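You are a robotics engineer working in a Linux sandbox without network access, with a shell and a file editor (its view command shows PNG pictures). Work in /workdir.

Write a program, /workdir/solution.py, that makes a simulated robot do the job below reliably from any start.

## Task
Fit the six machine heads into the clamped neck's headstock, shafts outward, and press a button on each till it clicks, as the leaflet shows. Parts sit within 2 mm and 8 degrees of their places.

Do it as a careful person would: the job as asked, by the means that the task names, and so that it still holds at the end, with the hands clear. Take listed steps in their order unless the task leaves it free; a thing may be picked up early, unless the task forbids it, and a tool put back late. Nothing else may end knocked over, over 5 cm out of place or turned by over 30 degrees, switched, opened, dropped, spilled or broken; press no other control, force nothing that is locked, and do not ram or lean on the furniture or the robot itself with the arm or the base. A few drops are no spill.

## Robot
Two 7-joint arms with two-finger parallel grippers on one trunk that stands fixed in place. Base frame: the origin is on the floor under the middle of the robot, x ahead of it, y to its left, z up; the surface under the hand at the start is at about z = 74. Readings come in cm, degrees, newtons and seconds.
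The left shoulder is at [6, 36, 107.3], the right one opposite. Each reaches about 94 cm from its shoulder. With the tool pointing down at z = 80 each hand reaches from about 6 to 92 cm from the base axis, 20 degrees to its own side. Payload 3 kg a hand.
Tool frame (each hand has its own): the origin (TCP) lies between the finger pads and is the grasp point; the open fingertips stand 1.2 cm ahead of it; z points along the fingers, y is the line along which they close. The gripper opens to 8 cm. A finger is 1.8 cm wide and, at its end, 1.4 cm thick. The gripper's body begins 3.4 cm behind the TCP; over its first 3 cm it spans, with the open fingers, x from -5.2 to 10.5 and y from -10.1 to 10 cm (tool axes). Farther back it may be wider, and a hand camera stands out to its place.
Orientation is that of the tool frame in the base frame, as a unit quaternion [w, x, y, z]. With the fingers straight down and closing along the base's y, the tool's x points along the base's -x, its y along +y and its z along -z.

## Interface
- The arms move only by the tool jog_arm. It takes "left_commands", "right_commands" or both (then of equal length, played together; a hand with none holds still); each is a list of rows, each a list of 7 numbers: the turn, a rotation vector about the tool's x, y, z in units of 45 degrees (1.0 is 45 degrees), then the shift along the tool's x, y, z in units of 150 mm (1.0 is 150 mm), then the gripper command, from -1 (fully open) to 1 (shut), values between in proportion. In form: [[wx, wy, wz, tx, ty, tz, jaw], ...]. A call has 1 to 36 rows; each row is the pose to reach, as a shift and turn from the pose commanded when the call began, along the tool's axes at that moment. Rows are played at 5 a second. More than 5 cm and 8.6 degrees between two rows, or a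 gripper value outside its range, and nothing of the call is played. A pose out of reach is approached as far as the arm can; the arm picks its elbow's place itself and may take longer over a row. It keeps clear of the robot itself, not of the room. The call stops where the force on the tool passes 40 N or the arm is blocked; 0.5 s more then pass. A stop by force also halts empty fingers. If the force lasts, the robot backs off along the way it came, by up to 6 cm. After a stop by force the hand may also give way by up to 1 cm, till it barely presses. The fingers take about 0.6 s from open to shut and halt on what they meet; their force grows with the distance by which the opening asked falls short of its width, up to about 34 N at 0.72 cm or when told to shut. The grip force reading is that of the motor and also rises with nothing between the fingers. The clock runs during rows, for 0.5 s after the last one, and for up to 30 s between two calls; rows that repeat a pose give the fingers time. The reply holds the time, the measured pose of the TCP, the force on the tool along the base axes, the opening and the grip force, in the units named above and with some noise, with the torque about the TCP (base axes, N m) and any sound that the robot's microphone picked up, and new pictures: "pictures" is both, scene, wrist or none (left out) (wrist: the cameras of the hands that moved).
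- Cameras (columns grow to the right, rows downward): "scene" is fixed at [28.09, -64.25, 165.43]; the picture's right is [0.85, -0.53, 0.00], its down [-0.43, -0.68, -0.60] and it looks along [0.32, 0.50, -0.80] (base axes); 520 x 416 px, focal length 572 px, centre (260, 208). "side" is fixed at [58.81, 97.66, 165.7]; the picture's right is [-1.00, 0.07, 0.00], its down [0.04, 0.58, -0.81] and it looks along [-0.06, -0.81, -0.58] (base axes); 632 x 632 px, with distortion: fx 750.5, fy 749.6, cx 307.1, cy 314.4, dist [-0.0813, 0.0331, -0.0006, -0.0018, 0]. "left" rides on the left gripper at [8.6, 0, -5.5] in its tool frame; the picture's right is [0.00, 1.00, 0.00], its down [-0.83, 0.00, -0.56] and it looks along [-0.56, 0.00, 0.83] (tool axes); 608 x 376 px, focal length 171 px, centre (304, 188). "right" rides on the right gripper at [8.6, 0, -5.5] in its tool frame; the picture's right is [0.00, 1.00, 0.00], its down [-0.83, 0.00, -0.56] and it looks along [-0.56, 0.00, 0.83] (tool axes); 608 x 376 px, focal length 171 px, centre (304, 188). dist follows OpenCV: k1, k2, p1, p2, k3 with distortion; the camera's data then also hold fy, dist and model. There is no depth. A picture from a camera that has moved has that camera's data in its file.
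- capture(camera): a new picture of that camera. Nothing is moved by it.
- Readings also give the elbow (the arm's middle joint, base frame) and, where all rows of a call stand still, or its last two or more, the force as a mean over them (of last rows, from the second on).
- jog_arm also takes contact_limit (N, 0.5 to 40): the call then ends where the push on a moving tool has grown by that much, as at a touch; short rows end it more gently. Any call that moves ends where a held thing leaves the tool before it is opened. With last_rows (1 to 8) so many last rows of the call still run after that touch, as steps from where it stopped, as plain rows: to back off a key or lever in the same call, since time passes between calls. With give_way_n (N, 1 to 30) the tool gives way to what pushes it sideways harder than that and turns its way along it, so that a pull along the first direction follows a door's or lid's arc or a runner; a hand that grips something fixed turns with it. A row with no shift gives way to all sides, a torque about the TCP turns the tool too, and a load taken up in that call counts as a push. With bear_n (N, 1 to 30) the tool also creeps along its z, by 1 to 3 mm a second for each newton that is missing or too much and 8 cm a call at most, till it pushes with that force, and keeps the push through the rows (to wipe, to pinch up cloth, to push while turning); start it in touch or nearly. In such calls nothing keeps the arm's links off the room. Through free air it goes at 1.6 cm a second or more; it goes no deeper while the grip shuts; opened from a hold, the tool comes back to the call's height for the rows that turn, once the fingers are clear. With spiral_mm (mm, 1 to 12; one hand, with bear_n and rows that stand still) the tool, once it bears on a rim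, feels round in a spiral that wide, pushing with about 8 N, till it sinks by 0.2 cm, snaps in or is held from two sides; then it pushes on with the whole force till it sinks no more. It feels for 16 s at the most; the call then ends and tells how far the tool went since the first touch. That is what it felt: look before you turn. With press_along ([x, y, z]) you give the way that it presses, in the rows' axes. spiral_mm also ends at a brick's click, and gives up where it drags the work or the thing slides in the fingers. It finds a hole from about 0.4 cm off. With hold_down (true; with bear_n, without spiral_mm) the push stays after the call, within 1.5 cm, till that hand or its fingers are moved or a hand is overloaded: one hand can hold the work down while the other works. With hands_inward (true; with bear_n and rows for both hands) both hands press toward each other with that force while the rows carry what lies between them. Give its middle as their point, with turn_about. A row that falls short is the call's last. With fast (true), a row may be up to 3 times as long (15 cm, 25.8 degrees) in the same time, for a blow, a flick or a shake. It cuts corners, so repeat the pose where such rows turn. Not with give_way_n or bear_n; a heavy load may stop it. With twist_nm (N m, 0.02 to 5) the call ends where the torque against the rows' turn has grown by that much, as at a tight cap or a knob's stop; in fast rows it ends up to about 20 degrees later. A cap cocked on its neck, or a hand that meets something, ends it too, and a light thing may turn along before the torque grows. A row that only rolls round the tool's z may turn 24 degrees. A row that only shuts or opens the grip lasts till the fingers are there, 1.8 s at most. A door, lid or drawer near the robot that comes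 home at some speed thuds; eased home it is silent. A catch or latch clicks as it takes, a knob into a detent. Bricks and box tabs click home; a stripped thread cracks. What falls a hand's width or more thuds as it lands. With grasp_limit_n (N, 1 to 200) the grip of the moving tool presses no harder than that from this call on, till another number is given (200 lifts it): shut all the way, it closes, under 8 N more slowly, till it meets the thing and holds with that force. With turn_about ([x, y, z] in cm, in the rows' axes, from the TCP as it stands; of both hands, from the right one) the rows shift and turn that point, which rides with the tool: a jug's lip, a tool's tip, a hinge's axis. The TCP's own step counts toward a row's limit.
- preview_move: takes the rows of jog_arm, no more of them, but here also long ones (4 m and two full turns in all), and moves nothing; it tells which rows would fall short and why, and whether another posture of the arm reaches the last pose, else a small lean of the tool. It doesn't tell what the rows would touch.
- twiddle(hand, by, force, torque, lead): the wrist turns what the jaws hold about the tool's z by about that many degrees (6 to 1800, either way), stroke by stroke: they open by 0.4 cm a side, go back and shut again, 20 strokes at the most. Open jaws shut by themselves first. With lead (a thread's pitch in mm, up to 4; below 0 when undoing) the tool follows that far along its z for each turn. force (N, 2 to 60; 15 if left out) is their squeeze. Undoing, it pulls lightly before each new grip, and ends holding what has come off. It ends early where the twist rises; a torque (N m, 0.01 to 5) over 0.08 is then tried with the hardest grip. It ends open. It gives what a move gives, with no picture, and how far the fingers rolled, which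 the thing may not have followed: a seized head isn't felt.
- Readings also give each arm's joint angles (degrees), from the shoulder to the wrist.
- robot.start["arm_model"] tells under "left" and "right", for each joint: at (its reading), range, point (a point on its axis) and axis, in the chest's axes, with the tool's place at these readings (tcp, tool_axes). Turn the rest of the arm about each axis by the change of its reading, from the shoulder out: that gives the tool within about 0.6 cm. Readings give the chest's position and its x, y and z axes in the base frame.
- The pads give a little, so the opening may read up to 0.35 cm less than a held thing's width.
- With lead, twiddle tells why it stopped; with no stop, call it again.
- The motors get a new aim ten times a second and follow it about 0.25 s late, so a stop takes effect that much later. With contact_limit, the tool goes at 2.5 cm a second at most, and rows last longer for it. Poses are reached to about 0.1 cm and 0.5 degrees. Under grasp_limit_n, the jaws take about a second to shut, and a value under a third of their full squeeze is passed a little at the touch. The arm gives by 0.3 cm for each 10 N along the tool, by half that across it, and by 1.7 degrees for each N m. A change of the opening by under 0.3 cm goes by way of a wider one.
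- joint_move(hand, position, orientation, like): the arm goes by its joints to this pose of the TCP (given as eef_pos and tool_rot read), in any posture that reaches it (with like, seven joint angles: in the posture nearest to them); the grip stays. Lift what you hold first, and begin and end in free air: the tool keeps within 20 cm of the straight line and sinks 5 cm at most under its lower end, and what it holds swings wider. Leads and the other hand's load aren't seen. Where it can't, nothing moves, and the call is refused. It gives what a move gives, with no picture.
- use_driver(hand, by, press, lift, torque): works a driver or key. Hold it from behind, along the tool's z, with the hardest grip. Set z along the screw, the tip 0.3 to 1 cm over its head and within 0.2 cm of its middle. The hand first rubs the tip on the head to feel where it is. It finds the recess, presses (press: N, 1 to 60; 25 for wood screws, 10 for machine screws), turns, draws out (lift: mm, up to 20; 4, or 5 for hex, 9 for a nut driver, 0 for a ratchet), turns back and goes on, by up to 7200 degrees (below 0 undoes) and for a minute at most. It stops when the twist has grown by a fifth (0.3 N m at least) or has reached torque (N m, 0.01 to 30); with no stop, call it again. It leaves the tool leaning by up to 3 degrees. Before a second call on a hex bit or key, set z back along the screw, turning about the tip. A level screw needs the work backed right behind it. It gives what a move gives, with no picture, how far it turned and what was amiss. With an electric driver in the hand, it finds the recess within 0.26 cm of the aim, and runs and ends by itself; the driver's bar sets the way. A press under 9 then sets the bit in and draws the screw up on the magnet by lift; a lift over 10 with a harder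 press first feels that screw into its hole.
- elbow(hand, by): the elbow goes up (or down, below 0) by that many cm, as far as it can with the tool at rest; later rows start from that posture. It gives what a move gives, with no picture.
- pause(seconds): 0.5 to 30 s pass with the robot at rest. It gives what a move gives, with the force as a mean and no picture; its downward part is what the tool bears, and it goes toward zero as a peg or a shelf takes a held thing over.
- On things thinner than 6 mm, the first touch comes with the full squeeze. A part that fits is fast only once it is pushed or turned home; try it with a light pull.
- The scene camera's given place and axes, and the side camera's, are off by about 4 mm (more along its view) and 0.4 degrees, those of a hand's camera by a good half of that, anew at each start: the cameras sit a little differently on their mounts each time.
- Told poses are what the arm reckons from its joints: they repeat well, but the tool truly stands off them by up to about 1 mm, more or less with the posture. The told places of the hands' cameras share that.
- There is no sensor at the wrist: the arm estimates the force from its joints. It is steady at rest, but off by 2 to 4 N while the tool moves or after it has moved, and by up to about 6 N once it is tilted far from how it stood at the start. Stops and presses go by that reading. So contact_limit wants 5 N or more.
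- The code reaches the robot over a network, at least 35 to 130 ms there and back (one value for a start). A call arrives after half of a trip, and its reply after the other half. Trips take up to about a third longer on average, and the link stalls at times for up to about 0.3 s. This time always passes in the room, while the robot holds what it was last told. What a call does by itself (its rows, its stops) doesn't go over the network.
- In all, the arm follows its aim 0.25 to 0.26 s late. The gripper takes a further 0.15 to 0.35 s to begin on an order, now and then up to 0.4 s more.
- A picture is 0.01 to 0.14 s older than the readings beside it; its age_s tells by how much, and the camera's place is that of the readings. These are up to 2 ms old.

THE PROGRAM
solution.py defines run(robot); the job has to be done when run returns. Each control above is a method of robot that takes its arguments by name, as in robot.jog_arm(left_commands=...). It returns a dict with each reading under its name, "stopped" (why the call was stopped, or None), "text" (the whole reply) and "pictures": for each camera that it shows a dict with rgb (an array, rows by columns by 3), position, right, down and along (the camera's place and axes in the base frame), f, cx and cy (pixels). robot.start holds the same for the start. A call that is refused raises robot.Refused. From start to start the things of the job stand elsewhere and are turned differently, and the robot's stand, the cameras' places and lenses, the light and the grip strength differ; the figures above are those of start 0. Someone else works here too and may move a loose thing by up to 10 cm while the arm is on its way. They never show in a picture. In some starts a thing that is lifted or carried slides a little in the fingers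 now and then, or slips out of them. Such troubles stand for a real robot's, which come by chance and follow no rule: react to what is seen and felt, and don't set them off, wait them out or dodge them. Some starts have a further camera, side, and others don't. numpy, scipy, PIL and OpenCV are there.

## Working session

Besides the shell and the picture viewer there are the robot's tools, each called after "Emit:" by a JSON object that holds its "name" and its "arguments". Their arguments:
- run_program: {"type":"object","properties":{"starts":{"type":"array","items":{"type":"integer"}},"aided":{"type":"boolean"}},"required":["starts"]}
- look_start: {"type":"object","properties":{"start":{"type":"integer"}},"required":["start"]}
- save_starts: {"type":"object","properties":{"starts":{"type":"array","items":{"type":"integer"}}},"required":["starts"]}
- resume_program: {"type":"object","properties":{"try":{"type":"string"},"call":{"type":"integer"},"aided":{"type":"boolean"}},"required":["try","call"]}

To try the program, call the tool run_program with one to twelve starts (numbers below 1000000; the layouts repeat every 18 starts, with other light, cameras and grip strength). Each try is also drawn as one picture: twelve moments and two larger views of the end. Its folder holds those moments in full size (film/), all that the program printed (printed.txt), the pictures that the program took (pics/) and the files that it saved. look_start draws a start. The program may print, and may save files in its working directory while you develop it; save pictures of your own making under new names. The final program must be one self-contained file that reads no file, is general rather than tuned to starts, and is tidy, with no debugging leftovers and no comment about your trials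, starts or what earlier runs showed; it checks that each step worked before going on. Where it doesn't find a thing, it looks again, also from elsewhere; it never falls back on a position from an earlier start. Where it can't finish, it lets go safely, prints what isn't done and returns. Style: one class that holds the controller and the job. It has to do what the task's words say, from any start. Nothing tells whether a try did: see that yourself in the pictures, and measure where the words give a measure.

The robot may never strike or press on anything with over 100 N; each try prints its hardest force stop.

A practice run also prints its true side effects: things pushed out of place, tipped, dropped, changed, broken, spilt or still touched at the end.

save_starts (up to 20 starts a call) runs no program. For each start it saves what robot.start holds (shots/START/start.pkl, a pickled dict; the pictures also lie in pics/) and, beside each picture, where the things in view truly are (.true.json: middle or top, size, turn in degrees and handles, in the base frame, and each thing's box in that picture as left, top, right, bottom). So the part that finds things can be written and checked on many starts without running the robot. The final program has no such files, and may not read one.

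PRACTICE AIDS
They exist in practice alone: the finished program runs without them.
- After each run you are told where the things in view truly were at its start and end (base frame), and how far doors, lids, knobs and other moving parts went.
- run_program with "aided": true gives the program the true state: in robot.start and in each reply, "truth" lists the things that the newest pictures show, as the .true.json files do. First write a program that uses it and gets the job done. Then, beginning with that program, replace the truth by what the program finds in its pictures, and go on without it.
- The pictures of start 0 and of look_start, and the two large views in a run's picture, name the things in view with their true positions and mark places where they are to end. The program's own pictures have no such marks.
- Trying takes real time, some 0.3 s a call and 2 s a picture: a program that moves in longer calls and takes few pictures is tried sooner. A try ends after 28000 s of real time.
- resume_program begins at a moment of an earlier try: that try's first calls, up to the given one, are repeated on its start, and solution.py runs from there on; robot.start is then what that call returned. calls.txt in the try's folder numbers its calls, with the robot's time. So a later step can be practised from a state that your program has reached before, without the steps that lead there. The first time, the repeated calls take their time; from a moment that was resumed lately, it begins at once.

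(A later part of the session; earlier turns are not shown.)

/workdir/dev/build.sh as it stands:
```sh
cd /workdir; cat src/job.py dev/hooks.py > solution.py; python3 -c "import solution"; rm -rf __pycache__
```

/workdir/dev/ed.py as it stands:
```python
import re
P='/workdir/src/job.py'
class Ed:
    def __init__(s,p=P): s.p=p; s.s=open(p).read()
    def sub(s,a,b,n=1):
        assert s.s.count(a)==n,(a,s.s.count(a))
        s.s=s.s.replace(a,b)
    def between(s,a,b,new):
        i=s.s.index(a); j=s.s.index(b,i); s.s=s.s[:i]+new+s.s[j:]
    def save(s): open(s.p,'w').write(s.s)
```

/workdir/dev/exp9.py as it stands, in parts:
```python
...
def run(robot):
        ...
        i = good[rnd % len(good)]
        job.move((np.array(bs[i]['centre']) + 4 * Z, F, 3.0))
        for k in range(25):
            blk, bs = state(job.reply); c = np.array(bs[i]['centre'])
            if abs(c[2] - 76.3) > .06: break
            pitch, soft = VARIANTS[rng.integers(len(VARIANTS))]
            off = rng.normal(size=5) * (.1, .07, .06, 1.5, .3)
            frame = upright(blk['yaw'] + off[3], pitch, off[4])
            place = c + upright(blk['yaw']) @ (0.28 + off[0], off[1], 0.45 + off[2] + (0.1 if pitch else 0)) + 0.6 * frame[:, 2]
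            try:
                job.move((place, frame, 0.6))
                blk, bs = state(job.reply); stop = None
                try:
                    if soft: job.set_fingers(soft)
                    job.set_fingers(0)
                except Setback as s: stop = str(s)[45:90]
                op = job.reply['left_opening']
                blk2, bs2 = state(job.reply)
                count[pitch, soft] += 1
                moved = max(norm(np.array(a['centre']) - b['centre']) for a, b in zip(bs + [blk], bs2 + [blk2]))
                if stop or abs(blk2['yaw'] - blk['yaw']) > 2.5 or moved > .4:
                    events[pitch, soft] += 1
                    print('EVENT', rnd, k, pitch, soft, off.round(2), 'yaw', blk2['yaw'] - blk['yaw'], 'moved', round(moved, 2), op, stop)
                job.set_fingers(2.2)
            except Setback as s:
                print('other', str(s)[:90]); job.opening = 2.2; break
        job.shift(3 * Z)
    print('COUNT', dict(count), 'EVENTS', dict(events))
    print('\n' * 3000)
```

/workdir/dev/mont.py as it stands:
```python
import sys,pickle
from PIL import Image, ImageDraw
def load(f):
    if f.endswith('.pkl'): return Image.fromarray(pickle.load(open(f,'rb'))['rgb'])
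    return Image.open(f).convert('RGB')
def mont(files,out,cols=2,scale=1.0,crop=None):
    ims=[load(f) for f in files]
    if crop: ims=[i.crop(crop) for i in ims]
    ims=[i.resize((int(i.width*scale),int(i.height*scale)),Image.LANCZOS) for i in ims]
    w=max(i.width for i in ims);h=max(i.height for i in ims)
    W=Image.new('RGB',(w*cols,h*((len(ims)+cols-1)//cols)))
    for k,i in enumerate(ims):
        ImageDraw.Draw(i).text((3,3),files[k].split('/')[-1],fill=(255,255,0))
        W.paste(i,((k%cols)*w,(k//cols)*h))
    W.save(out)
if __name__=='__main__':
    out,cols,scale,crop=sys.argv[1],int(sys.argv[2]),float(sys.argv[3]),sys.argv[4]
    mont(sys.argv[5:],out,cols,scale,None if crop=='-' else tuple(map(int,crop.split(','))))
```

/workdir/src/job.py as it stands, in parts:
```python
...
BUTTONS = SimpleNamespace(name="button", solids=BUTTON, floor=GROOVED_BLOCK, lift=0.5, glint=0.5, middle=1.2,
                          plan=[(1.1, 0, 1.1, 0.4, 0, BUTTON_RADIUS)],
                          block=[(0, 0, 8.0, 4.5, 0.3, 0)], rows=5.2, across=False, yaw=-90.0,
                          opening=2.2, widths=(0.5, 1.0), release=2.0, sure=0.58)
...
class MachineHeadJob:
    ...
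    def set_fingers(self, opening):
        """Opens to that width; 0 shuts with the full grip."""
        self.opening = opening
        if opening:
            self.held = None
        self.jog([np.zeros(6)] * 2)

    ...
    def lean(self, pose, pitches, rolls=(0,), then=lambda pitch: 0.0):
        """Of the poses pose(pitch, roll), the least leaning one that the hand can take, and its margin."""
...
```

Emit:
{"name": "run_program", "arguments": {"starts": [44,28,37,43], "aided": true}}

```text
start 44: the program ran to its end; ended at 2161 s after 1708 calls; force stops 5, the hardest at 40 N; side effects: none; picture: runs/036_start44/film.png
truly, at the start (base frame, cm): machine head middle [46.3, 20.5, 76.6], turned -84.0 degrees; machine head middle [46.8, 15.3, 76.6], turned -84.0 degrees; machine head middle [47.4, 10.1, 76.6], turned -84.0 degrees; machine head middle [53.0, 21.2, 76.6], turned -84.0 degrees; machine head middle [53.6, 16.1, 76.6], turned -84.0 degrees; machine head middle [54.2, 10.9, 76.6], turned -84.0 degrees; tuning button middle [72.6, 27.3, 76.3], turned -118.0 degrees; tuning button middle [70.2, 22.7, 76.3], turned -118.0 degrees; tuning button middle [67.8, 18.1, 76.3], turned -118.0 degrees; tuning button middle [77.3, 24.9, 76.3], turned -118.0 degrees; tuning button middle [74.8, 20.3, 76.3], turned -118.0 degrees; tuning button middle [72.4, 15.7, 76.3], turned -118.0 degrees; drilled walnut block middle [50.3, 15.7, 75.6], turned -84.0 degrees; grooved walnut block middle [72.5, 21.5, 74.9], turned -118.0 degrees
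truly, at the end (base frame, cm): machine head middle [46.3, 20.5, 76.6], turned -84.0 degrees; machine head middle [46.8, 15.3, 76.6], turned -84.0 degrees; machine head middle [47.4, 10.1, 76.6], turned -84.0 degrees; machine head middle [53.0, 21.2, 76.6], turned -84.0 degrees; machine head middle [53.6, 16.1, 76.6], turned -84.0 degrees; machine head middle [54.2, 10.9, 76.6], turned -84.0 degrees; tuning button middle [54.7, 30.3, 74.4], turned 12.0 degrees; tuning button middle [70.6, 22.3, 76.2], turned 147.0 degrees; tuning button middle [67.4, 20.6, 76.3], turned -124.0 degrees; tuning button middle [66.8, 38.5, 74.4], turned 76.0 degrees; tuning button middle [78.2, 20.3, 74.4], turned 27.0 degrees; tuning button middle [77.7, 17.2, 75.0], turned 58.0 degrees; grooved walnut block middle [71.2, 21.6, 74.9], turned -125.0 degrees; drilled walnut block middle [50.3, 15.7, 75.6], turned -84.0 degrees; leaflet middle [96.9, 1.9, 87.3], turned -86.0 degrees

start 28: the program ran to its end; ended at 2109 s after 1717 calls; force stops 1, the hardest at 40 N; side effects: none; picture: runs/036_start28/film.png
truly, at the start (base frame, cm): machine head middle [39.2, 19.2, 76.6], turned -63.0 degrees; machine head middle [41.6, 14.5, 76.6], turned -63.0 degrees; machine head middle [43.9, 9.9, 76.6], turned -63.0 degrees; machine head middle [45.3, 22.2, 76.6], turned -63.0 degrees; machine head middle [47.6, 17.6, 76.6], turned -63.0 degrees; machine head middle [50.0, 13.0, 76.6], turned -63.0 degrees; tuning button middle [72.8, 19.3, 76.3], turned -54.0 degrees; tuning button middle [75.9, 15.1, 76.3], turned -54.0 degrees; tuning button middle [78.9, 10.9, 76.3], turned -54.0 degrees; tuning button middle [77.1, 22.4, 76.3], turned -54.0 degrees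; tuning button middle [80.1, 18.2, 76.3], turned -54.0 degrees; tuning button middle [83.1, 14.0, 76.3], turned -54.0 degrees; leaflet middle [86.2, -16.5, 87.3], turned -97.0 degrees
truly, at the end (base frame, cm): machine head middle [39.2, 19.2, 76.6], turned -63.0 degrees; machine head middle [41.6, 14.5, 76.6], turned -63.0 degrees; machine head middle [43.9, 9.9, 76.6], turned -63.0 degrees; machine head middle [45.3, 22.2, 76.6], turned -63.0 degrees; machine head middle [47.6, 17.6, 76.6], turned -63.0 degrees; machine head middle [50.0, 13.0, 76.6], turned -63.0 degrees; tuning button middle [68.4, 18.5, 76.3], turned -57.0 degrees; tuning button middle [71.4, 13.8, 76.3], turned -57.0 degrees; tuning button middle [74.3, 9.4, 76.3], turned -57.0 degrees; tuning button middle [73.1, 20.8, 76.3], turned -57.0 degrees; tuning button middle [76.3, 15.8, 76.3], turned -56.0 degrees; tuning button middle [79.1, 11.5, 76.3], turned -57.0 degrees; grooved walnut block middle [74.0, 14.6, 74.9], turned -57.0 degrees; drilled walnut block middle [44.7, 16.1, 75.6], turned -63.0 degrees; leaflet middle [86.2, -16.5, 87.3], turned -97.0 degrees

start 37: the program ran to its end; ended at 2111 s after 1705 calls; force stops 5, the hardest at 40 N; side effects: none; picture: runs/036_start37/film.png
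truly, at the start (base frame, cm): machine head middle [49.6, 30.6, 76.6], turned -106.0 degrees; machine head middle [48.1, 25.6, 76.6], turned -106.0 degrees; machine head middle [46.7, 20.6, 76.6], turned -106.0 degrees; machine head middle [56.1, 28.7, 76.6], turned -106.0 degrees; machine head middle [54.6, 23.7, 76.6], turned -106.0 degrees; machine head middle [53.2, 18.7, 76.6], turned -106.0 degrees; tuning button middle [66.4, 30.3, 76.3], turned -100.0 degrees; tuning button middle [65.6, 25.2, 76.3], turned -100.0 degrees; tuning button middle [64.7, 20.1, 76.3], turned -100.0 degrees; tuning button middle [71.6, 29.5, 76.3], turned -100.0 degrees; tuning button middle [70.7, 24.3, 76.3], turned -100.0 degrees; tuning button middle [69.8, 19.2, 76.3], turned -100.0 degrees; drilled walnut block middle [51.5, 24.6, 75.6], turned -106.0 degrees; grooved walnut block middle [68.1, 24.8, 74.9], turned -100.0 degrees
truly, at the end (base frame, cm): machine head middle [49.6, 30.6, 76.6], turned -106.0 degrees; machine head middle [48.1, 25.6, 76.6], turned -106.0 degrees; machine head middle [46.7, 20.6, 76.6], turned -106.0 degrees; machine head middle [56.1, 28.7, 76.6], turned -106.0 degrees; machine head middle [54.6, 23.7, 76.6], turned -106.0 degrees; machine head middle [53.2, 18.7, 76.6], turned -106.0 degrees; tuning button middle [82.5, 28.1, 76.2], turned 131.0 degrees; tuning button middle [73.4, 25.2, 76.3], turned -122.0 degrees; tuning button middle [71.1, 21.1, 76.3], turned -122.0 degrees; tuning button middle [80.3, 26.7, 76.3], turned -122.0 degrees; tuning button middle [76.8, 20.6, 76.3], turned 60.0 degrees; tuning button middle [75.3, 18.0, 76.3], turned -124.0 degrees; grooved walnut block middle [75.3, 23.3, 74.9], turned -120.0 degrees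; drilled walnut block middle [51.5, 24.6, 75.6], turned -106.0 degrees; leaflet middle [93.1, -6.7, 87.3], turned -84.0 degrees

start 43: the program ran to its end; ended at 2143 s after 1707 calls; force stops 4, the hardest at 40 N; side effects: none; picture: runs/036_start43/film.png
truly, at the start (base frame, cm): machine head middle [46.4, 21.3, 76.6], turned -94.0 degrees; machine head middle [46.0, 16.1, 76.6], turned -94.0 degrees; machine head middle [45.6, 10.9, 76.6], turned -94.0 degrees; machine head middle [53.2, 20.8, 76.6], turned -94.0 degrees; machine head middle [52.8, 15.6, 76.6], turned -94.0 degrees; machine head middle [52.4, 10.4, 76.6], turned -94.0 degrees; tuning button middle [66.3, 13.1, 76.3], turned -74.0 degrees; tuning button middle [67.7, 8.1, 76.3], turned -74.0 degrees; tuning button middle [69.1, 3.1, 76.3], turned -74.0 degrees; tuning button middle [71.3, 14.6, 76.3], turned -74.0 degrees; tuning button middle [72.7, 9.6, 76.3], turned -74.0 degrees; tuning button middle [74.1, 4.6, 76.3], turned -74.0 degrees; drilled walnut block middle [49.5, 15.8, 75.6], turned -94.0 degrees; leaflet middle [90.3, -12.6, 87.3], turned -88.0 degrees
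truly, at the end (base frame, cm): machine head middle [46.4, 21.3, 76.6], turned -94.0 degrees; machine head middle [46.0, 16.1, 76.6], turned -94.0 degrees; machine head middle [45.6, 10.9, 76.6], turned -94.0 degrees; machine head middle [53.2, 20.8, 76.6], turned -94.0 degrees; machine head middle [52.8, 15.6, 76.6], turned -94.0 degrees; machine head middle [52.4, 10.4, 76.6], turned -94.0 degrees; tuning button middle [69.8, 16.0, 76.3], turned -94.0 degrees; tuning button middle [58.7, 13.5, 74.4], turned -91.0 degrees; tuning button middle [67.3, -7.1, 74.4], turned -89.0 degrees; tuning button middle [75.0, 16.0, 76.3], turned -96.0 degrees; tuning button middle [77.7, 18.2, 74.4], turned -53.0 degrees; tuning button middle [85.0, 14.7, 74.4], turned 4.0 degrees; grooved walnut block middle [72.0, 9.4, 74.9], turned -93.0 degrees; drilled walnut block middle [49.5, 15.8, 75.6], turned -94.0 degrees; leaflet middle [90.7, -12.7, 87.3], turned -89.0 degrees
```

```bash
cd /workdir; for d in runs/036_*; do echo $d; grep -v '^$' $d/printed.txt | cut -c1-200 | head -20; done
```

```text
runs/036_start28
EVENT 0 19 0 0.45 [-0.06  0.    0.04 -0.3   0.06] yaw -4.0 moved 0.82 0.74 None
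EVENT 1 7 0 0 [0.05 0.03 0.02 0.6  0.08] yaw -4.0 moved 0.61 0.74 None
EVENT 2 17 0 0 [-0.06 -0.06  0.04  1.82  0.26] yaw 4.0 moved 1.02 0.74 None
EVENT 5 5 0 0.45 [ 0.09 -0.01  0.04  0.34 -0.01] yaw -3.0 moved 0.5 0.74 None
EVENT 7 6 0 0.45 [ 0.11 -0.    0.02 -0.9   0.3 ] yaw -1.0 moved 0.41 0.76 None
EVENT 13 17 0 0.45 [ 0.01 -0.07  0.03  0.35  0.03] yaw 0.0 moved 0.14 0.76 and): the force on the tool passed its limit 
EVENT 14 2 0 0 [-0.03 -0.01 -0.02 -0.87 -0.32] yaw -7.0 moved 0.92 0.74 None
COUNT {(7, 0): 112, (0, 0.45): 134, (0, 0): 254} EVENTS {(0, 0.45): 4, (0, 0): 3}
runs/036_start37
EVENT 0 8 0 0 [-0.08  0.02 -0.   -0.78  0.4 ] yaw 3.0 moved 0.51 0.75 None
EVENT 4 18 0 0 [-0.04  0.05 -0.08 -2.83 -0.74] yaw -4.0 moved 0.67 0.74 None
EVENT 5 14 0 0 [-0.03 -0.04  0.02 -3.89  0.46] yaw -9.0 moved 2.02 0.74 None
EVENT 5 21 7 0 [ 0.3   0.06 -0.01 -3.15 -0.6 ] yaw 0.0 moved 0.22 0.74 and): the force on the tool passed its limit 
EVENT 6 10 0 0 [ 0.03 -0.09  0.03  2.32  0.52] yaw 5.0 moved 1.14 0.74 None
EVENT 7 5 7 0 [-0.02  0.09 -0.03 -1.07  0.1 ] yaw 0.0 moved 0.1 0.74 and): the force on the tool passed its limit 
EVENT 8 5 7 0 [ 0.09 -0.15  0.01 -0.3  -0.21] yaw 0.0 moved 0.2 0.74 and): the force on the tool passed its limit 
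EVENT 8 16 0 0.45 [-0.02 -0.1  -0.03 -0.31  0.12] yaw -5.0 moved 1.0 0.77 None
EVENT 9 5 0 0 [ 0.15  0.   -0.02 -1.41  0.31] yaw -3.0 moved 0.5 0.74 None
EVENT 10 5 7 0 [ 0.06 -0.11 -0.05  0.41 -0.18] yaw 0.0 moved 0.14 0.74 and): the force on the tool passed its limit 
EVENT 14 3 0 0.45 [-0.05 -0.03 -0.03 -0.78 -0.44] yaw -11.0 moved 8.89 0.83 and): the force on the tool passed its limit 
COUNT {(7, 0): 144, (0, 0): 234, (0, 0.45): 122} EVENTS {(0, 0): 5, (7, 0): 4, (0, 0.45): 2}
runs/036_start43
EVENT 5 10 0 0 [-0.16  0.05  0.02  1.79 -0.01] yaw 3.0 moved 0.5 0.73 None
EVENT 6 18 0 0 [-0.01  0.04 -0.04  2.54  0.38] yaw 8.0 moved 14.55 0.73 and): the force on the tool passed its limit 
EVENT 6 19 0 0 [-0.11  0.14 -0.08 -1.35 -0.  ] yaw 0.0 moved 1.26 0.73 None
EVENT 7 22 0 0 [ 0.06  0.01 -0.01 -0.23 -0.09] yaw 0.0 moved 0.1 0.73 and): the force on the tool passed its limit 
EVENT 9 0 0 0 [ 0.1  -0.03 -0.   -2.57  0.36] yaw -8.0 moved 0.85 0.73 None
EVENT 11 15 0 0 [-0.03 -0.1   0.06 -0.72 -0.34] yaw -6.0 moved 11.26 0.73 None
EVENT 12 2 7 0 [ 0.08  0.09 -0.07 -2.68  0.46] yaw 0.0 moved 0.71 0.73 None
EVENT 12 15 0 0 [-0.17  0.02  0.04 -2.08 -0.15] yaw 0.0 moved 0.1 0.73 and): the force on the tool passed its limit 
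EVENT 15 2 7 0 [-0.09  0.11 -0.11  1.53 -0.31] yaw -1.0 moved 1.25 0.73 None
EVENT 19 24 0 0.45 [-0.09  0.04 -0.02 -2.78  0.53] yaw 0.0 moved 0.1 0.73 and): the force on the tool passed its limit 
COUNT {(0, 0): 249, (7, 0): 127, (0, 0.45): 124} EVENTS {(0, 0): 7, (7, 0): 2, (0, 0.45): 1}
runs/036_start44
EVENT 1 12 0 0 [-0.18 -0.03  0.03  0.77 -0.12] yaw 0.0 moved 0.14 0.76 and): the force on the tool passed its limit 
EVENT 3 17 0 0 [ 0.05  0.07  0.01 -0.73 -0.14] yaw -6.0 moved 1.58 0.76 and): the force on the tool passed its limit 
EVENT 6 2 7 0 [ 0.08 -0.09 -0.08  3.54 -0.  ] yaw 2.0 moved 0.78 0.76 None
EVENT 7 4 0 0 [ 0.01  0.02  0.03  0.6  -0.16] yaw 14.0 moved 6.64 0.84 None
EVENT 8 15 0 0.45 [-0.17 -0.01  0.08 -0.66  0.06] yaw 2.0 moved 0.57 0.76 None
EVENT 8 16 0 0 [-0.04 -0.07  0.07  0.44  0.4 ] yaw 15.0 moved 17.1 0.84 None
EVENT 8 18 0 0 [0.06 0.07 0.02 0.18 0.19] yaw 0.0 moved 0.51 0.76 None
EVENT 9 4 7 0 [-0.09 -0.04  0.   -2.43 -0.11] yaw -1.0 moved 0.2 0.76 and): the force on the tool passed its limit 
EVENT 11 16 0 0 [-0.19  0.02 -0.05 -2.52  0.28] yaw -6.0 moved 1.2 0.76 None
EVENT 15 21 0 0.45 [ 0.04 -0.02  0.02 -1.69 -0.09] yaw -4.0 moved 0.45 0.76 and): the force on the tool passed its limit 
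EVENT 16 14 0 0 [ 0.14  0.    0.04 -0.73  0.33] yaw 5.0 moved 0.32 0.76 None
EVENT 17 23 0 0 [-0.01 -0.08 -0.01  0.77 -0.27] yaw 0.0 moved 0.1 0.76 and): the force on the tool passed its limit 
COUNT {(7, 0): 126, (0, 0): 249, (0, 0.45): 125} EVENTS {(0, 0): 8, (7, 0): 2, (0, 0.45): 2}
```

```bash
cd /workdir
python - <<'EOF'
s=open('dev/exp9.py').read()
s=s.replace("(0.28 + off[0],","(0.28 + soft + off[0],").replace("                    if soft: job.set_fingers(soft)\n","")
s=s.replace("'moved', round(moved, 2), op, stop)","'moved', [round(float(norm(np.array(a['centre']) - b['centre'])), 1) for a, b in zip(bs + [blk], bs2 + [blk2])], 'i', i, op, bool(stop))")
open('dev/exp9.py','w').write(s)
EOF
(cat src/job.py; echo 'ROUNDS=20; VARIANTS=[(0,0.45),(7,0),(-7,0)]'; cat dev/exp9.py) > solution.py; python -c "import solution"; rm -rf __pycache__
```

```text
(no output)
```

Emit:
{"name": "run_program", "arguments": {"starts": [44,38,37,43], "aided": true}}

```text
start 44: the program ran to its end; ended at 2031 s after 1584 calls; force stops 2, the hardest at 40 N; side effects: none; picture: runs/037_start44/film.png
truly, at the start (base frame, cm): machine head middle [46.3, 20.5, 76.6], turned -84.0 degrees; machine head middle [46.8, 15.3, 76.6], turned -84.0 degrees; machine head middle [47.4, 10.1, 76.6], turned -84.0 degrees; machine head middle [53.0, 21.2, 76.6], turned -84.0 degrees; machine head middle [53.6, 16.1, 76.6], turned -84.0 degrees; machine head middle [54.2, 10.9, 76.6], turned -84.0 degrees; tuning button middle [72.6, 27.3, 76.3], turned -118.0 degrees; tuning button middle [70.2, 22.7, 76.3], turned -118.0 degrees; tuning button middle [67.8, 18.1, 76.3], turned -118.0 degrees; tuning button middle [77.3, 24.9, 76.3], turned -118.0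 degrees; tuning button middle [74.8, 20.3, 76.3], turned -118.0 degrees; tuning button middle [72.4, 15.7, 76.3], turned -118.0 degrees; drilled walnut block middle [50.3, 15.7, 75.6], turned -84.0 degrees; grooved walnut block middle [72.5, 21.5, 74.9], turned -118.0 degrees
truly, at the end (base frame, cm): machine head middle [46.3, 20.5, 76.6], turned -84.0 degrees; machine head middle [46.8, 15.3, 76.6], turned -84.0 degrees; machine head middle [47.4, 10.1, 76.6], turned -84.0 degrees; machine head middle [53.0, 21.2, 76.6], turned -84.0 degrees; machine head middle [53.6, 16.1, 76.6], turned -84.0 degrees; machine head middle [54.2, 10.9, 76.6], turned -84.0 degrees; tuning button middle [75.8, 26.9, 76.3], turned -140.0 degrees; tuning button middle [72.5, 24.2, 76.3], turned -141.0 degrees; tuning button middle [67.9, 20.3, 76.3], turned -140.0 degrees; tuning button middle [78.8, 22.6, 76.3], turned -140.0 degrees; tuning button middle [75.4, 19.8, 76.3], turned -141.0 degrees; tuning button middle [71.9, 16.9, 76.3], turned -140.0 degrees; grooved walnut block middle [73.2, 21.4, 74.9], turned -140.0 degrees; drilled walnut block middle [50.3, 15.7, 75.6], turned -84.0 degrees; leaflet middle [96.9, 1.9, 87.3], turned -86.0 degrees

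start 38: the program ran to its end; ended at 2088 s after 1584 calls; force stops 4, the hardest at 40 N; side effects: none; picture: runs/037_start38/film.png
truly, at the start (base frame, cm): machine head middle [49.6, 14.0, 76.6], turned -115.0 degrees; machine head middle [47.4, 9.3, 76.6], turned -115.0 degrees; machine head middle [45.2, 4.6, 76.6], turned -115.0 degrees; machine head middle [55.7, 11.2, 76.6], turned -115.0 degrees; machine head middle [53.6, 6.5, 76.6], turned -115.0 degrees; machine head middle [51.4, 1.7, 76.6], turned -115.0 degrees; tuning button middle [67.4, 19.1, 76.3], turned -96.0 degrees; tuning button middle [66.9, 13.9, 76.3], turned -96.0 degrees; tuning button middle [66.3, 8.7, 76.3], turned -96.0 degrees; tuning button middle [72.5, 18.6, 76.3], turned -96.0 degrees; tuning button middle [72.0, 13.4, 76.3], turned -96.0 degrees; tuning button middle [71.5, 8.2, 76.3], turned -96.0 degrees; drilled walnut block middle [50.6, 7.9, 75.6], turned -115.0 degrees; grooved walnut block middle [69.4, 13.6, 74.9], turned -96.0 degrees
truly, at the end (base frame, cm): machine head middle [49.6, 14.0, 76.6], turned -115.0 degrees; machine head middle [47.4, 9.3, 76.6], turned -115.0 degrees; machine head middle [45.2, 4.6, 76.6], turned -115.0 degrees; machine head middle [55.7, 11.2, 76.6], turned -115.0 degrees; machine head middle [53.6, 6.5, 76.6], turned -115.0 degrees; machine head middle [51.4, 1.7, 76.6], turned -115.0 degrees; tuning button middle [80.2, 17.7, 76.3], turned -107.0 degrees; tuning button middle [78.7, 13.9, 76.3], turned -106.0 degrees; tuning button middle [76.5, 8.7, 76.3], turned -107.0 degrees; tuning button middle [85.2, 16.2, 76.3], turned -106.0 degrees; tuning button middle [83.3, 11.5, 76.3], turned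 -107.0 degrees; tuning button middle [81.5, 7.0, 76.3], turned -107.0 degrees; grooved walnut block middle [80.7, 12.0, 74.9], turned -112.0 degrees; leaflet middle [92.5, -9.2, 87.3], turned -98.0 degrees; drilled walnut block middle [50.6, 7.9, 75.6], turned -115.0 degrees

start 37: the program ran to its end; ended at 1975 s after 1584 calls; force stops 2, the hardest at 40 N; side effects: none; picture: runs/037_start37/film.png
truly, at the start (base frame, cm): machine head middle [49.6, 30.6, 76.6], turned -106.0 degrees; machine head middle [48.1, 25.6, 76.6], turned -106.0 degrees; machine head middle [46.7, 20.6, 76.6], turned -106.0 degrees; machine head middle [56.1, 28.7, 76.6], turned -106.0 degrees; machine head middle [54.6, 23.7, 76.6], turned -106.0 degrees; machine head middle [53.2, 18.7, 76.6], turned -106.0 degrees; tuning button middle [66.4, 30.3, 76.3], turned -100.0 degrees; tuning button middle [65.6, 25.2, 76.3], turned -100.0 degrees; tuning button middle [64.7, 20.1, 76.3], turned -100.0 degrees; tuning button middle [71.6, 29.5, 76.3], turned -100.0 degrees; tuning button middle [70.7, 24.3, 76.3], turned -100.0 degrees; tuning button middle [69.8, 19.2, 76.3], turned -100.0 degrees; drilled walnut block middle [51.5, 24.6, 75.6], turned -106.0 degrees; grooved walnut block middle [68.1, 24.8, 74.9], turned -100.0 degrees
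truly, at the end (base frame, cm): machine head middle [49.6, 30.6, 76.6], turned -106.0 degrees; machine head middle [48.1, 25.6, 76.6], turned -106.0 degrees; machine head middle [46.7, 20.6, 76.6], turned -106.0 degrees; machine head middle [56.1, 28.7, 76.6], turned -106.0 degrees; machine head middle [54.6, 23.7, 76.6], turned -106.0 degrees; machine head middle [53.2, 18.7, 76.6], turned -106.0 degrees; tuning button middle [74.4, 30.0, 76.3], turned -112.0 degrees; tuning button middle [72.0, 24.3, 76.3], turned -114.0 degrees; tuning button middle [70.5, 20.5, 76.3], turned -112.0 degrees; tuning button middle [78.9, 27.3, 76.3], turned -113.0 degrees; tuning button middle [77.1, 22.9, 76.3], turned -112.0 degrees; tuning button middle [75.1, 18.0, 76.3], turned -113.0 degrees; grooved walnut block middle [74.4, 23.3, 74.9], turned -112.0 degrees; drilled walnut block middle [51.5, 24.6, 75.6], turned -106.0 degrees; leaflet middle [93.1, -6.7, 87.3], turned -84.0 degrees

start 43: the program ran to its end; ended at 1997 s after 1584 calls; force stops 2, the hardest at 40 N; side effects: none; picture: runs/037_start43/film.png
truly, at the start (base frame, cm): machine head middle [46.4, 21.3, 76.6], turned -94.0 degrees; machine head middle [46.0, 16.1, 76.6], turned -94.0 degrees; machine head middle [45.6, 10.9, 76.6], turned -94.0 degrees; machine head middle [53.2, 20.8, 76.6], turned -94.0 degrees; machine head middle [52.8, 15.6, 76.6], turned -94.0 degrees; machine head middle [52.4, 10.4, 76.6], turned -94.0 degrees; tuning button middle [66.3, 13.1, 76.3], turned -74.0 degrees; tuning button middle [67.7, 8.1, 76.3], turned -74.0 degrees; tuning button middle [69.1, 3.1, 76.3], turned -74.0 degrees; tuning button middle [71.3, 14.6, 76.3], turned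 -74.0 degrees; tuning button middle [72.7, 9.6, 76.3], turned -74.0 degrees; tuning button middle [74.1, 4.6, 76.3], turned -74.0 degrees; drilled walnut block middle [49.5, 15.8, 75.6], turned -94.0 degrees; leaflet middle [90.3, -12.6, 87.3], turned -88.0 degrees
truly, at the end (base frame, cm): machine head middle [46.4, 21.3, 76.6], turned -94.0 degrees; machine head middle [46.0, 16.1, 76.6], turned -94.0 degrees; machine head middle [45.6, 10.9, 76.6], turned -94.0 degrees; machine head middle [53.2, 20.8, 76.6], turned -94.0 degrees; machine head middle [52.8, 15.6, 76.6], turned -94.0 degrees; machine head middle [52.4, 10.4, 76.6], turned -94.0 degrees; tuning button middle [70.6, 15.1, 76.3], turned -84.0 degrees; tuning button middle [71.1, 10.7, 76.3], turned -85.0 degrees; tuning button middle [71.7, 5.4, 76.3], turned -83.0 degrees; tuning button middle [75.8, 15.8, 76.3], turned -84.0 degrees; tuning button middle [76.4, 10.7, 76.3], turned -83.0 degrees; tuning button middle [76.9, 6.1, 76.3], turned -83.0 degrees; grooved walnut block middle [73.9, 9.8, 74.9], turned -83.0 degrees; drilled walnut block middle [49.5, 15.8, 75.6], turned -94.0 degrees; leaflet middle [92.2, -12.9, 87.3], turned -92.0 degrees
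```

```bash
cd /workdir; for d in runs/037_*; do echo $d; grep -v '^$' $d/printed.txt | cut -c1-200 | head -20; done
```

```text
runs/037_start37
EVENT 0 7 7 0 [ 0.06 -0.17 -0.01  1.12 -0.24] yaw 1.0 moved [0.2, 0.1, 0.0, 0.4, 0.1, 0.1, 0.2] i 0 0.74 False
EVENT 4 21 0 0.45 [-0.14  0.03 -0.   -1.65  0.08] yaw -8.0 moved [1.2, 0.5, 0.9, 0.7, 0.1, 0.6, 0.4] i 4 0.74 False
EVENT 10 7 7 0 [-0.01  0.04  0.    1.01 -0.07] yaw 0.0 moved [0.0, 0.0, 0.0, 0.0, 0.1, 0.0, 0.1] i 4 0.74 True
EVENT 14 22 7 0 [-0.    0.1  -0.09  0.28 -0.1 ] yaw 0.0 moved [0.0, 0.1, 0.1, 0.0, 0.1, 0.1, 0.1] i 2 0.74 True
COUNT {(-7, 0): 176, (0, 0.45): 162, (7, 0): 162} EVENTS {(7, 0): 3, (0, 0.45): 1}
runs/037_start38
EVENT 4 13 7 0 [-0.14  0.04  0.01 -1.19 -0.08] yaw -3.0 moved [0.4, 0.2, 0.6, 0.3, 0.1, 0.2, 0.2] i 4 0.77 False
EVENT 7 10 -7 0 [ 0.05  0.12  0.05 -0.32 -0.1 ] yaw 0.0 moved [0.0, 0.2, 0.0, 0.1, 0.1, 0.0, 0.1] i 1 0.77 True
EVENT 9 4 7 0 [-0.05  0.02 -0.05  0.19 -0.02] yaw -6.0 moved [0.3, 0.9, 1.2, 0.2, 0.6, 1.1, 0.6] i 3 0.77 False
EVENT 9 13 0 0.45 [-0.05  0.04  0.06  0.54  0.18] yaw -7.0 moved [0.6, 0.9, 1.3, 0.2, 0.6, 1.1, 0.7] i 3 0.74 False
EVENT 10 17 7 0 [-0.18 -0.03 -0.11 -1.06  0.17] yaw 0.0 moved [0.1, 0.1, 0.1, 0.1, 0.1, 0.0, 0.0] i 4 0.77 True
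EVENT 12 18 7 0 [ 0.01 -0.01 -0.01 -2.08  0.58] yaw 0.0 moved [0.1, 0.1, 0.0, 0.2, 0.0, 0.0, 0.1] i 0 0.75 True
EVENT 17 5 -7 0 [ 0.18  0.03 -0.01  0.78 -0.02] yaw 0.0 moved [0.0, 0.0, 0.0, 0.0, 0.1, 0.0, 0.0] i 2 0.77 True
COUNT {(-7, 0): 180, (7, 0): 157, (0, 0.45): 163} EVENTS {(7, 0): 4, (-7, 0): 2, (0, 0.45): 1}
runs/037_start43
EVENT 5 11 0 0.45 [ 0.03  0.07 -0.08  0.23 -0.  ] yaw 0.0 moved [0.1, 0.0, 0.2, 0.1, 0.2, 0.1, 0.1] i 5 0.73 True
EVENT 7 3 7 0 [-0.    0.18 -0.01 -0.38  0.35] yaw 0.0 moved [0.2, 0.1, 0.1, 0.1, 0.1, 0.1, 0.1] i 1 0.73 True
EVENT 13 17 0 0.45 [ 0.13 -0.01  0.01 -4.18  0.57] yaw -3.0 moved [0.3, 0.1, 0.1, 0.3, 0.2, 0.2, 0.1] i 1 0.73 False
EVENT 17 18 0 0.45 [-0.11  0.04 -0.02  0.44 -0.01] yaw -4.0 moved [0.7, 0.4, 0.4, 0.7, 0.4, 0.1, 0.4] i 5 0.73 False
COUNT {(7, 0): 176, (-7, 0): 166, (0, 0.45): 158} EVENTS {(0, 0.45): 3, (7, 0): 1}
runs/037_start44
EVENT 3 7 7 0 [ 0.12  0.18  0.03 -2.11 -0.4 ] yaw -1.0 moved [0.4, 0.2, 0.1, 0.2, 0.1, 0.1, 0.2] i 3 0.76 False
EVENT 4 3 0 0.45 [-0.02  0.05 -0.08  3.5  -0.18] yaw 3.0 moved [0.5, 0.1, 0.4, 0.4, 0.2, 0.3, 0.1] i 4 0.72 False
EVENT 6 8 7 0 [-0.05  0.01  0.01  1.53 -0.07] yaw 0.0 moved [0.0, 0.1, 0.1, 0.0, 0.0, 0.0, 0.0] i 0 0.76 True
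EVENT 7 14 -7 0 [-0.17  0.01 -0.01 -0.71 -0.04] yaw -8.0 moved [1.0, 0.2, 0.8, 1.5, 0.4, 0.9, 0.4] i 1 0.8 False
EVENT 7 15 7 0 [-0.06  0.    0.02 -1.89  0.02] yaw 1.0 moved [0.7, 0.7, 0.7, 0.8, 0.8, 0.6, 0.7] i 1 0.76 False
EVENT 10 0 -7 0 [ 0.13  0.03 -0.09  2.46  0.06] yaw 2.0 moved [0.2, 0.2, 0.4, 0.1, 0.1, 0.4, 0.2] i 4 0.76 False
EVENT 14 21 0 0.45 [-0.2  -0.02  0.09  3.59 -0.15] yaw 3.0 moved [0.4, 0.2, 0.3, 0.4, 0.3, 0.1, 0.2] i 2 0.72 False
EVENT 15 1 -7 0 [ 0.02 -0.02  0.05 -2.45 -0.27] yaw -9.0 moved [0.8, 1.0, 1.6, 0.1, 0.7, 1.7, 0.9] i 3 0.76 False
EVENT 16 4 0 0.45 [-0.04 -0.15  0.01 -0.03 -0.12] yaw -1.0 moved [0.2, 0.2, 0.4, 0.1, 0.1, 0.4, 0.2] i 4 0.76 False
EVENT 16 20 0 0.45 [-0.13  0.1  -0.01  0.1  -0.2 ] yaw 0.0 moved [0.0, 0.1, 0.0, 0.1, 0.1, 0.1, 0.0] i 4 0.76 True
COUNT {(-7, 0): 183, (0, 0.45): 153, (7, 0): 164} EVENTS {(7, 0): 3, (0, 0.45): 4, (-7, 0): 3}
```

```bash
cd /workdir; ls runs/035_start44/*examine* | head; python dev/mont.py view/a.png 2 1.0 - $(ls runs/035_start44/*examine* | sed -n '4,6p') $(ls runs/035_start44/*examine* | sed -n '1p'); cat dev/off.py | head -40
```

```text
runs/035_start44/v043_examine.pkl
runs/035_start44/v044_examine.pkl
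runs/035_start44/v045_examine.pkl
runs/035_start44/v048_examine.pkl
runs/035_start44/v049_examine.pkl
runs/035_start44/v050_examine.pkl
runs/035_start44/v063_examine.pkl
runs/035_start44/v064_examine.pkl
runs/035_start44/v065_examine.pkl
"""offline helpers for the pkl views of dev/hooks.py"""
import sys, pickle, glob, importlib.util
import numpy as np, cv2
sys.path.insert(0,'/workdir/src')
sys.dont_write_bytecode=True
from job import *
np.set_printoptions(precision=2, suppress=True, linewidth=200)
def load(f):
    d=pickle.load(open(f,'rb'))
    J=MachineHeadJob.__new__(MachineHeadJob)
    J.place,J.frame,J.mount,J.centre,J.neck,J.held=d['place'],d['frame'],d['mount'],d['centre_'],d['neck'],d['held']
    J.stock={"head":[],"button":[]}; J.seats=[]; J.overviews=[]; J.blocks={k:part_at(HEADS if k=="head" else BUTTONS,*b) for k,b in d.get("blocks",{}).items()}
    J.known_parts=lambda:[part_at(HEADS if n=="head" else FLAT_BUTTONS if fl else BUTTONS,o,fr) for n,fl,o,fr in d.get("known",[])]
    J.reply={'left_opening':d['opening']}; J.shoulder=np.array([6,36,107.3]); J.opening=d['opening']
    eye,axes=d['told']
    pic=dict(rgb=d['rgb'],f=d['f'],cx=d['centre'][0]+.5,cy=d['centre'][1]+.5,position=eye,right=axes[:,0],down=axes[:,1],along=axes[:,2])
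    J.robot=SimpleNamespace(capture=lambda **k:{'pictures':{'left':pic}})
    v=J.look(); v.truth=d['truth']; v.name=f.split('/')[-2][-8:]+'/'+f.split('/')[-1][:-4]
    if J.centre is not None:
        J.seats=[SimpleNamespace(name=str(k),origin=J.centre+J.neck@h,frame=J.neck@upright(0 if h[0]>0 else 180)) for k,h in enumerate(HOLES)]
    return J,v
def seat_near(J): return min(J.seats,key=lambda s:norm(s.origin+3*s.frame[:,0]-J.place))
def draw(J,v,items,at,half=45,s=4,txt=''):
    c=J.project(v,np.asarray(at,float)).round().astype(int); x0,y0=c-half
    im=cv2.warpAffine(v.rgb,np.array([[s,0,-x0*s+(s-1)/2],[0,s,-y0*s+(s-1)/2]],float),(2*half*s,2*half*s),flags=cv2.INTER_CUBIC).clip(0,255).astype(np.uint8)
    T=lambda uv:((uv-(x0,y0))*s+(s-1)/2).round().astype(np.int32)
    for solids,f,*fl in items:
        for u in T(J.project(v,f.origin+J.outline(v,solids,f.origin,f.frame,fl[0] if fl else 0)[0]@f.frame.T)): cv2.circle(im,tuple(map(int,u)),1,(0,255,255),-1)
    for k,t in enumerate((v.name+'\n'+txt).split('\n')): cv2.putText(im,t,(3,12+13*k),0,.42,(255,255,0),1)
    return im
def sheet(ims,cols,out='/workdir/view/a.png'):
    ims=ims+[0*ims[0]]*(-len(ims)%cols)
    cv2.imwrite(out,np.vstack([np.hstack(ims[i:i+cols]) for i in range(0,len(ims),cols)])[...,::-1])
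def tnear(v,name,p,r=3):
    return [t for t in v.truth or [] if name in t['name'] and norm(np.array(t['centre'])-p)<r]
```

View /workdir/view/a.png

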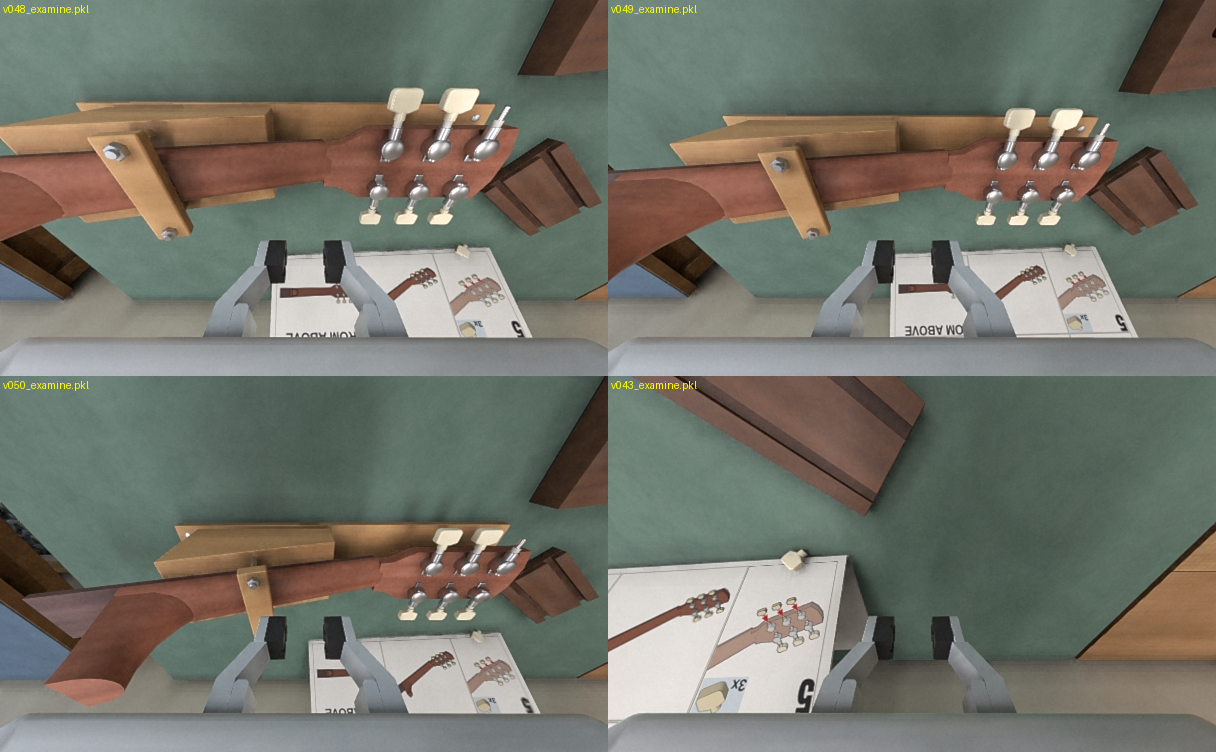

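```bash
cd /workdir/dev && python - <<'EOF'
from ed import Ed
e=Ed()
e.sub('''BOARD_SCREWS = np.array([(3.7, 7.5, -5.0), (-3.7, 7.5, -5.0)])
''','''CLAMP_SCREWS = np.array([(3.7, 7.5, -5.0), (-3.7, 7.5, -5.0), (3.0, -22.4, 3.0), (-3.0, -22.4, 3.0)])
''')
e.sub('BOARD_SCREWS @','CLAMP_SCREWS @')
e.sub('spot[2] - self.centre[2] < 4]','spot[2] - self.centre[2] < 3]')
e.sub('''        return self.lean(pose, range(-18, 22, 3), range(-12, 13, 2) if kind is BUTTONS else (0,), at_seat)
''','''        if kind is BUTTONS:  # always leaning, as upright pads can jolt the buttons out of their grooves
            return self.lean(pose, (-18, -15, -12, -9, -7, 9, 12, 15, 18, 21), range(-12, 13, 2), at_seat)
        return self.lean(pose, range(-18, 22, 3), then=at_seat)
''')
e.save()
EOF
cd /workdir; sh dev/build.sh
```

```text
(no output)
```

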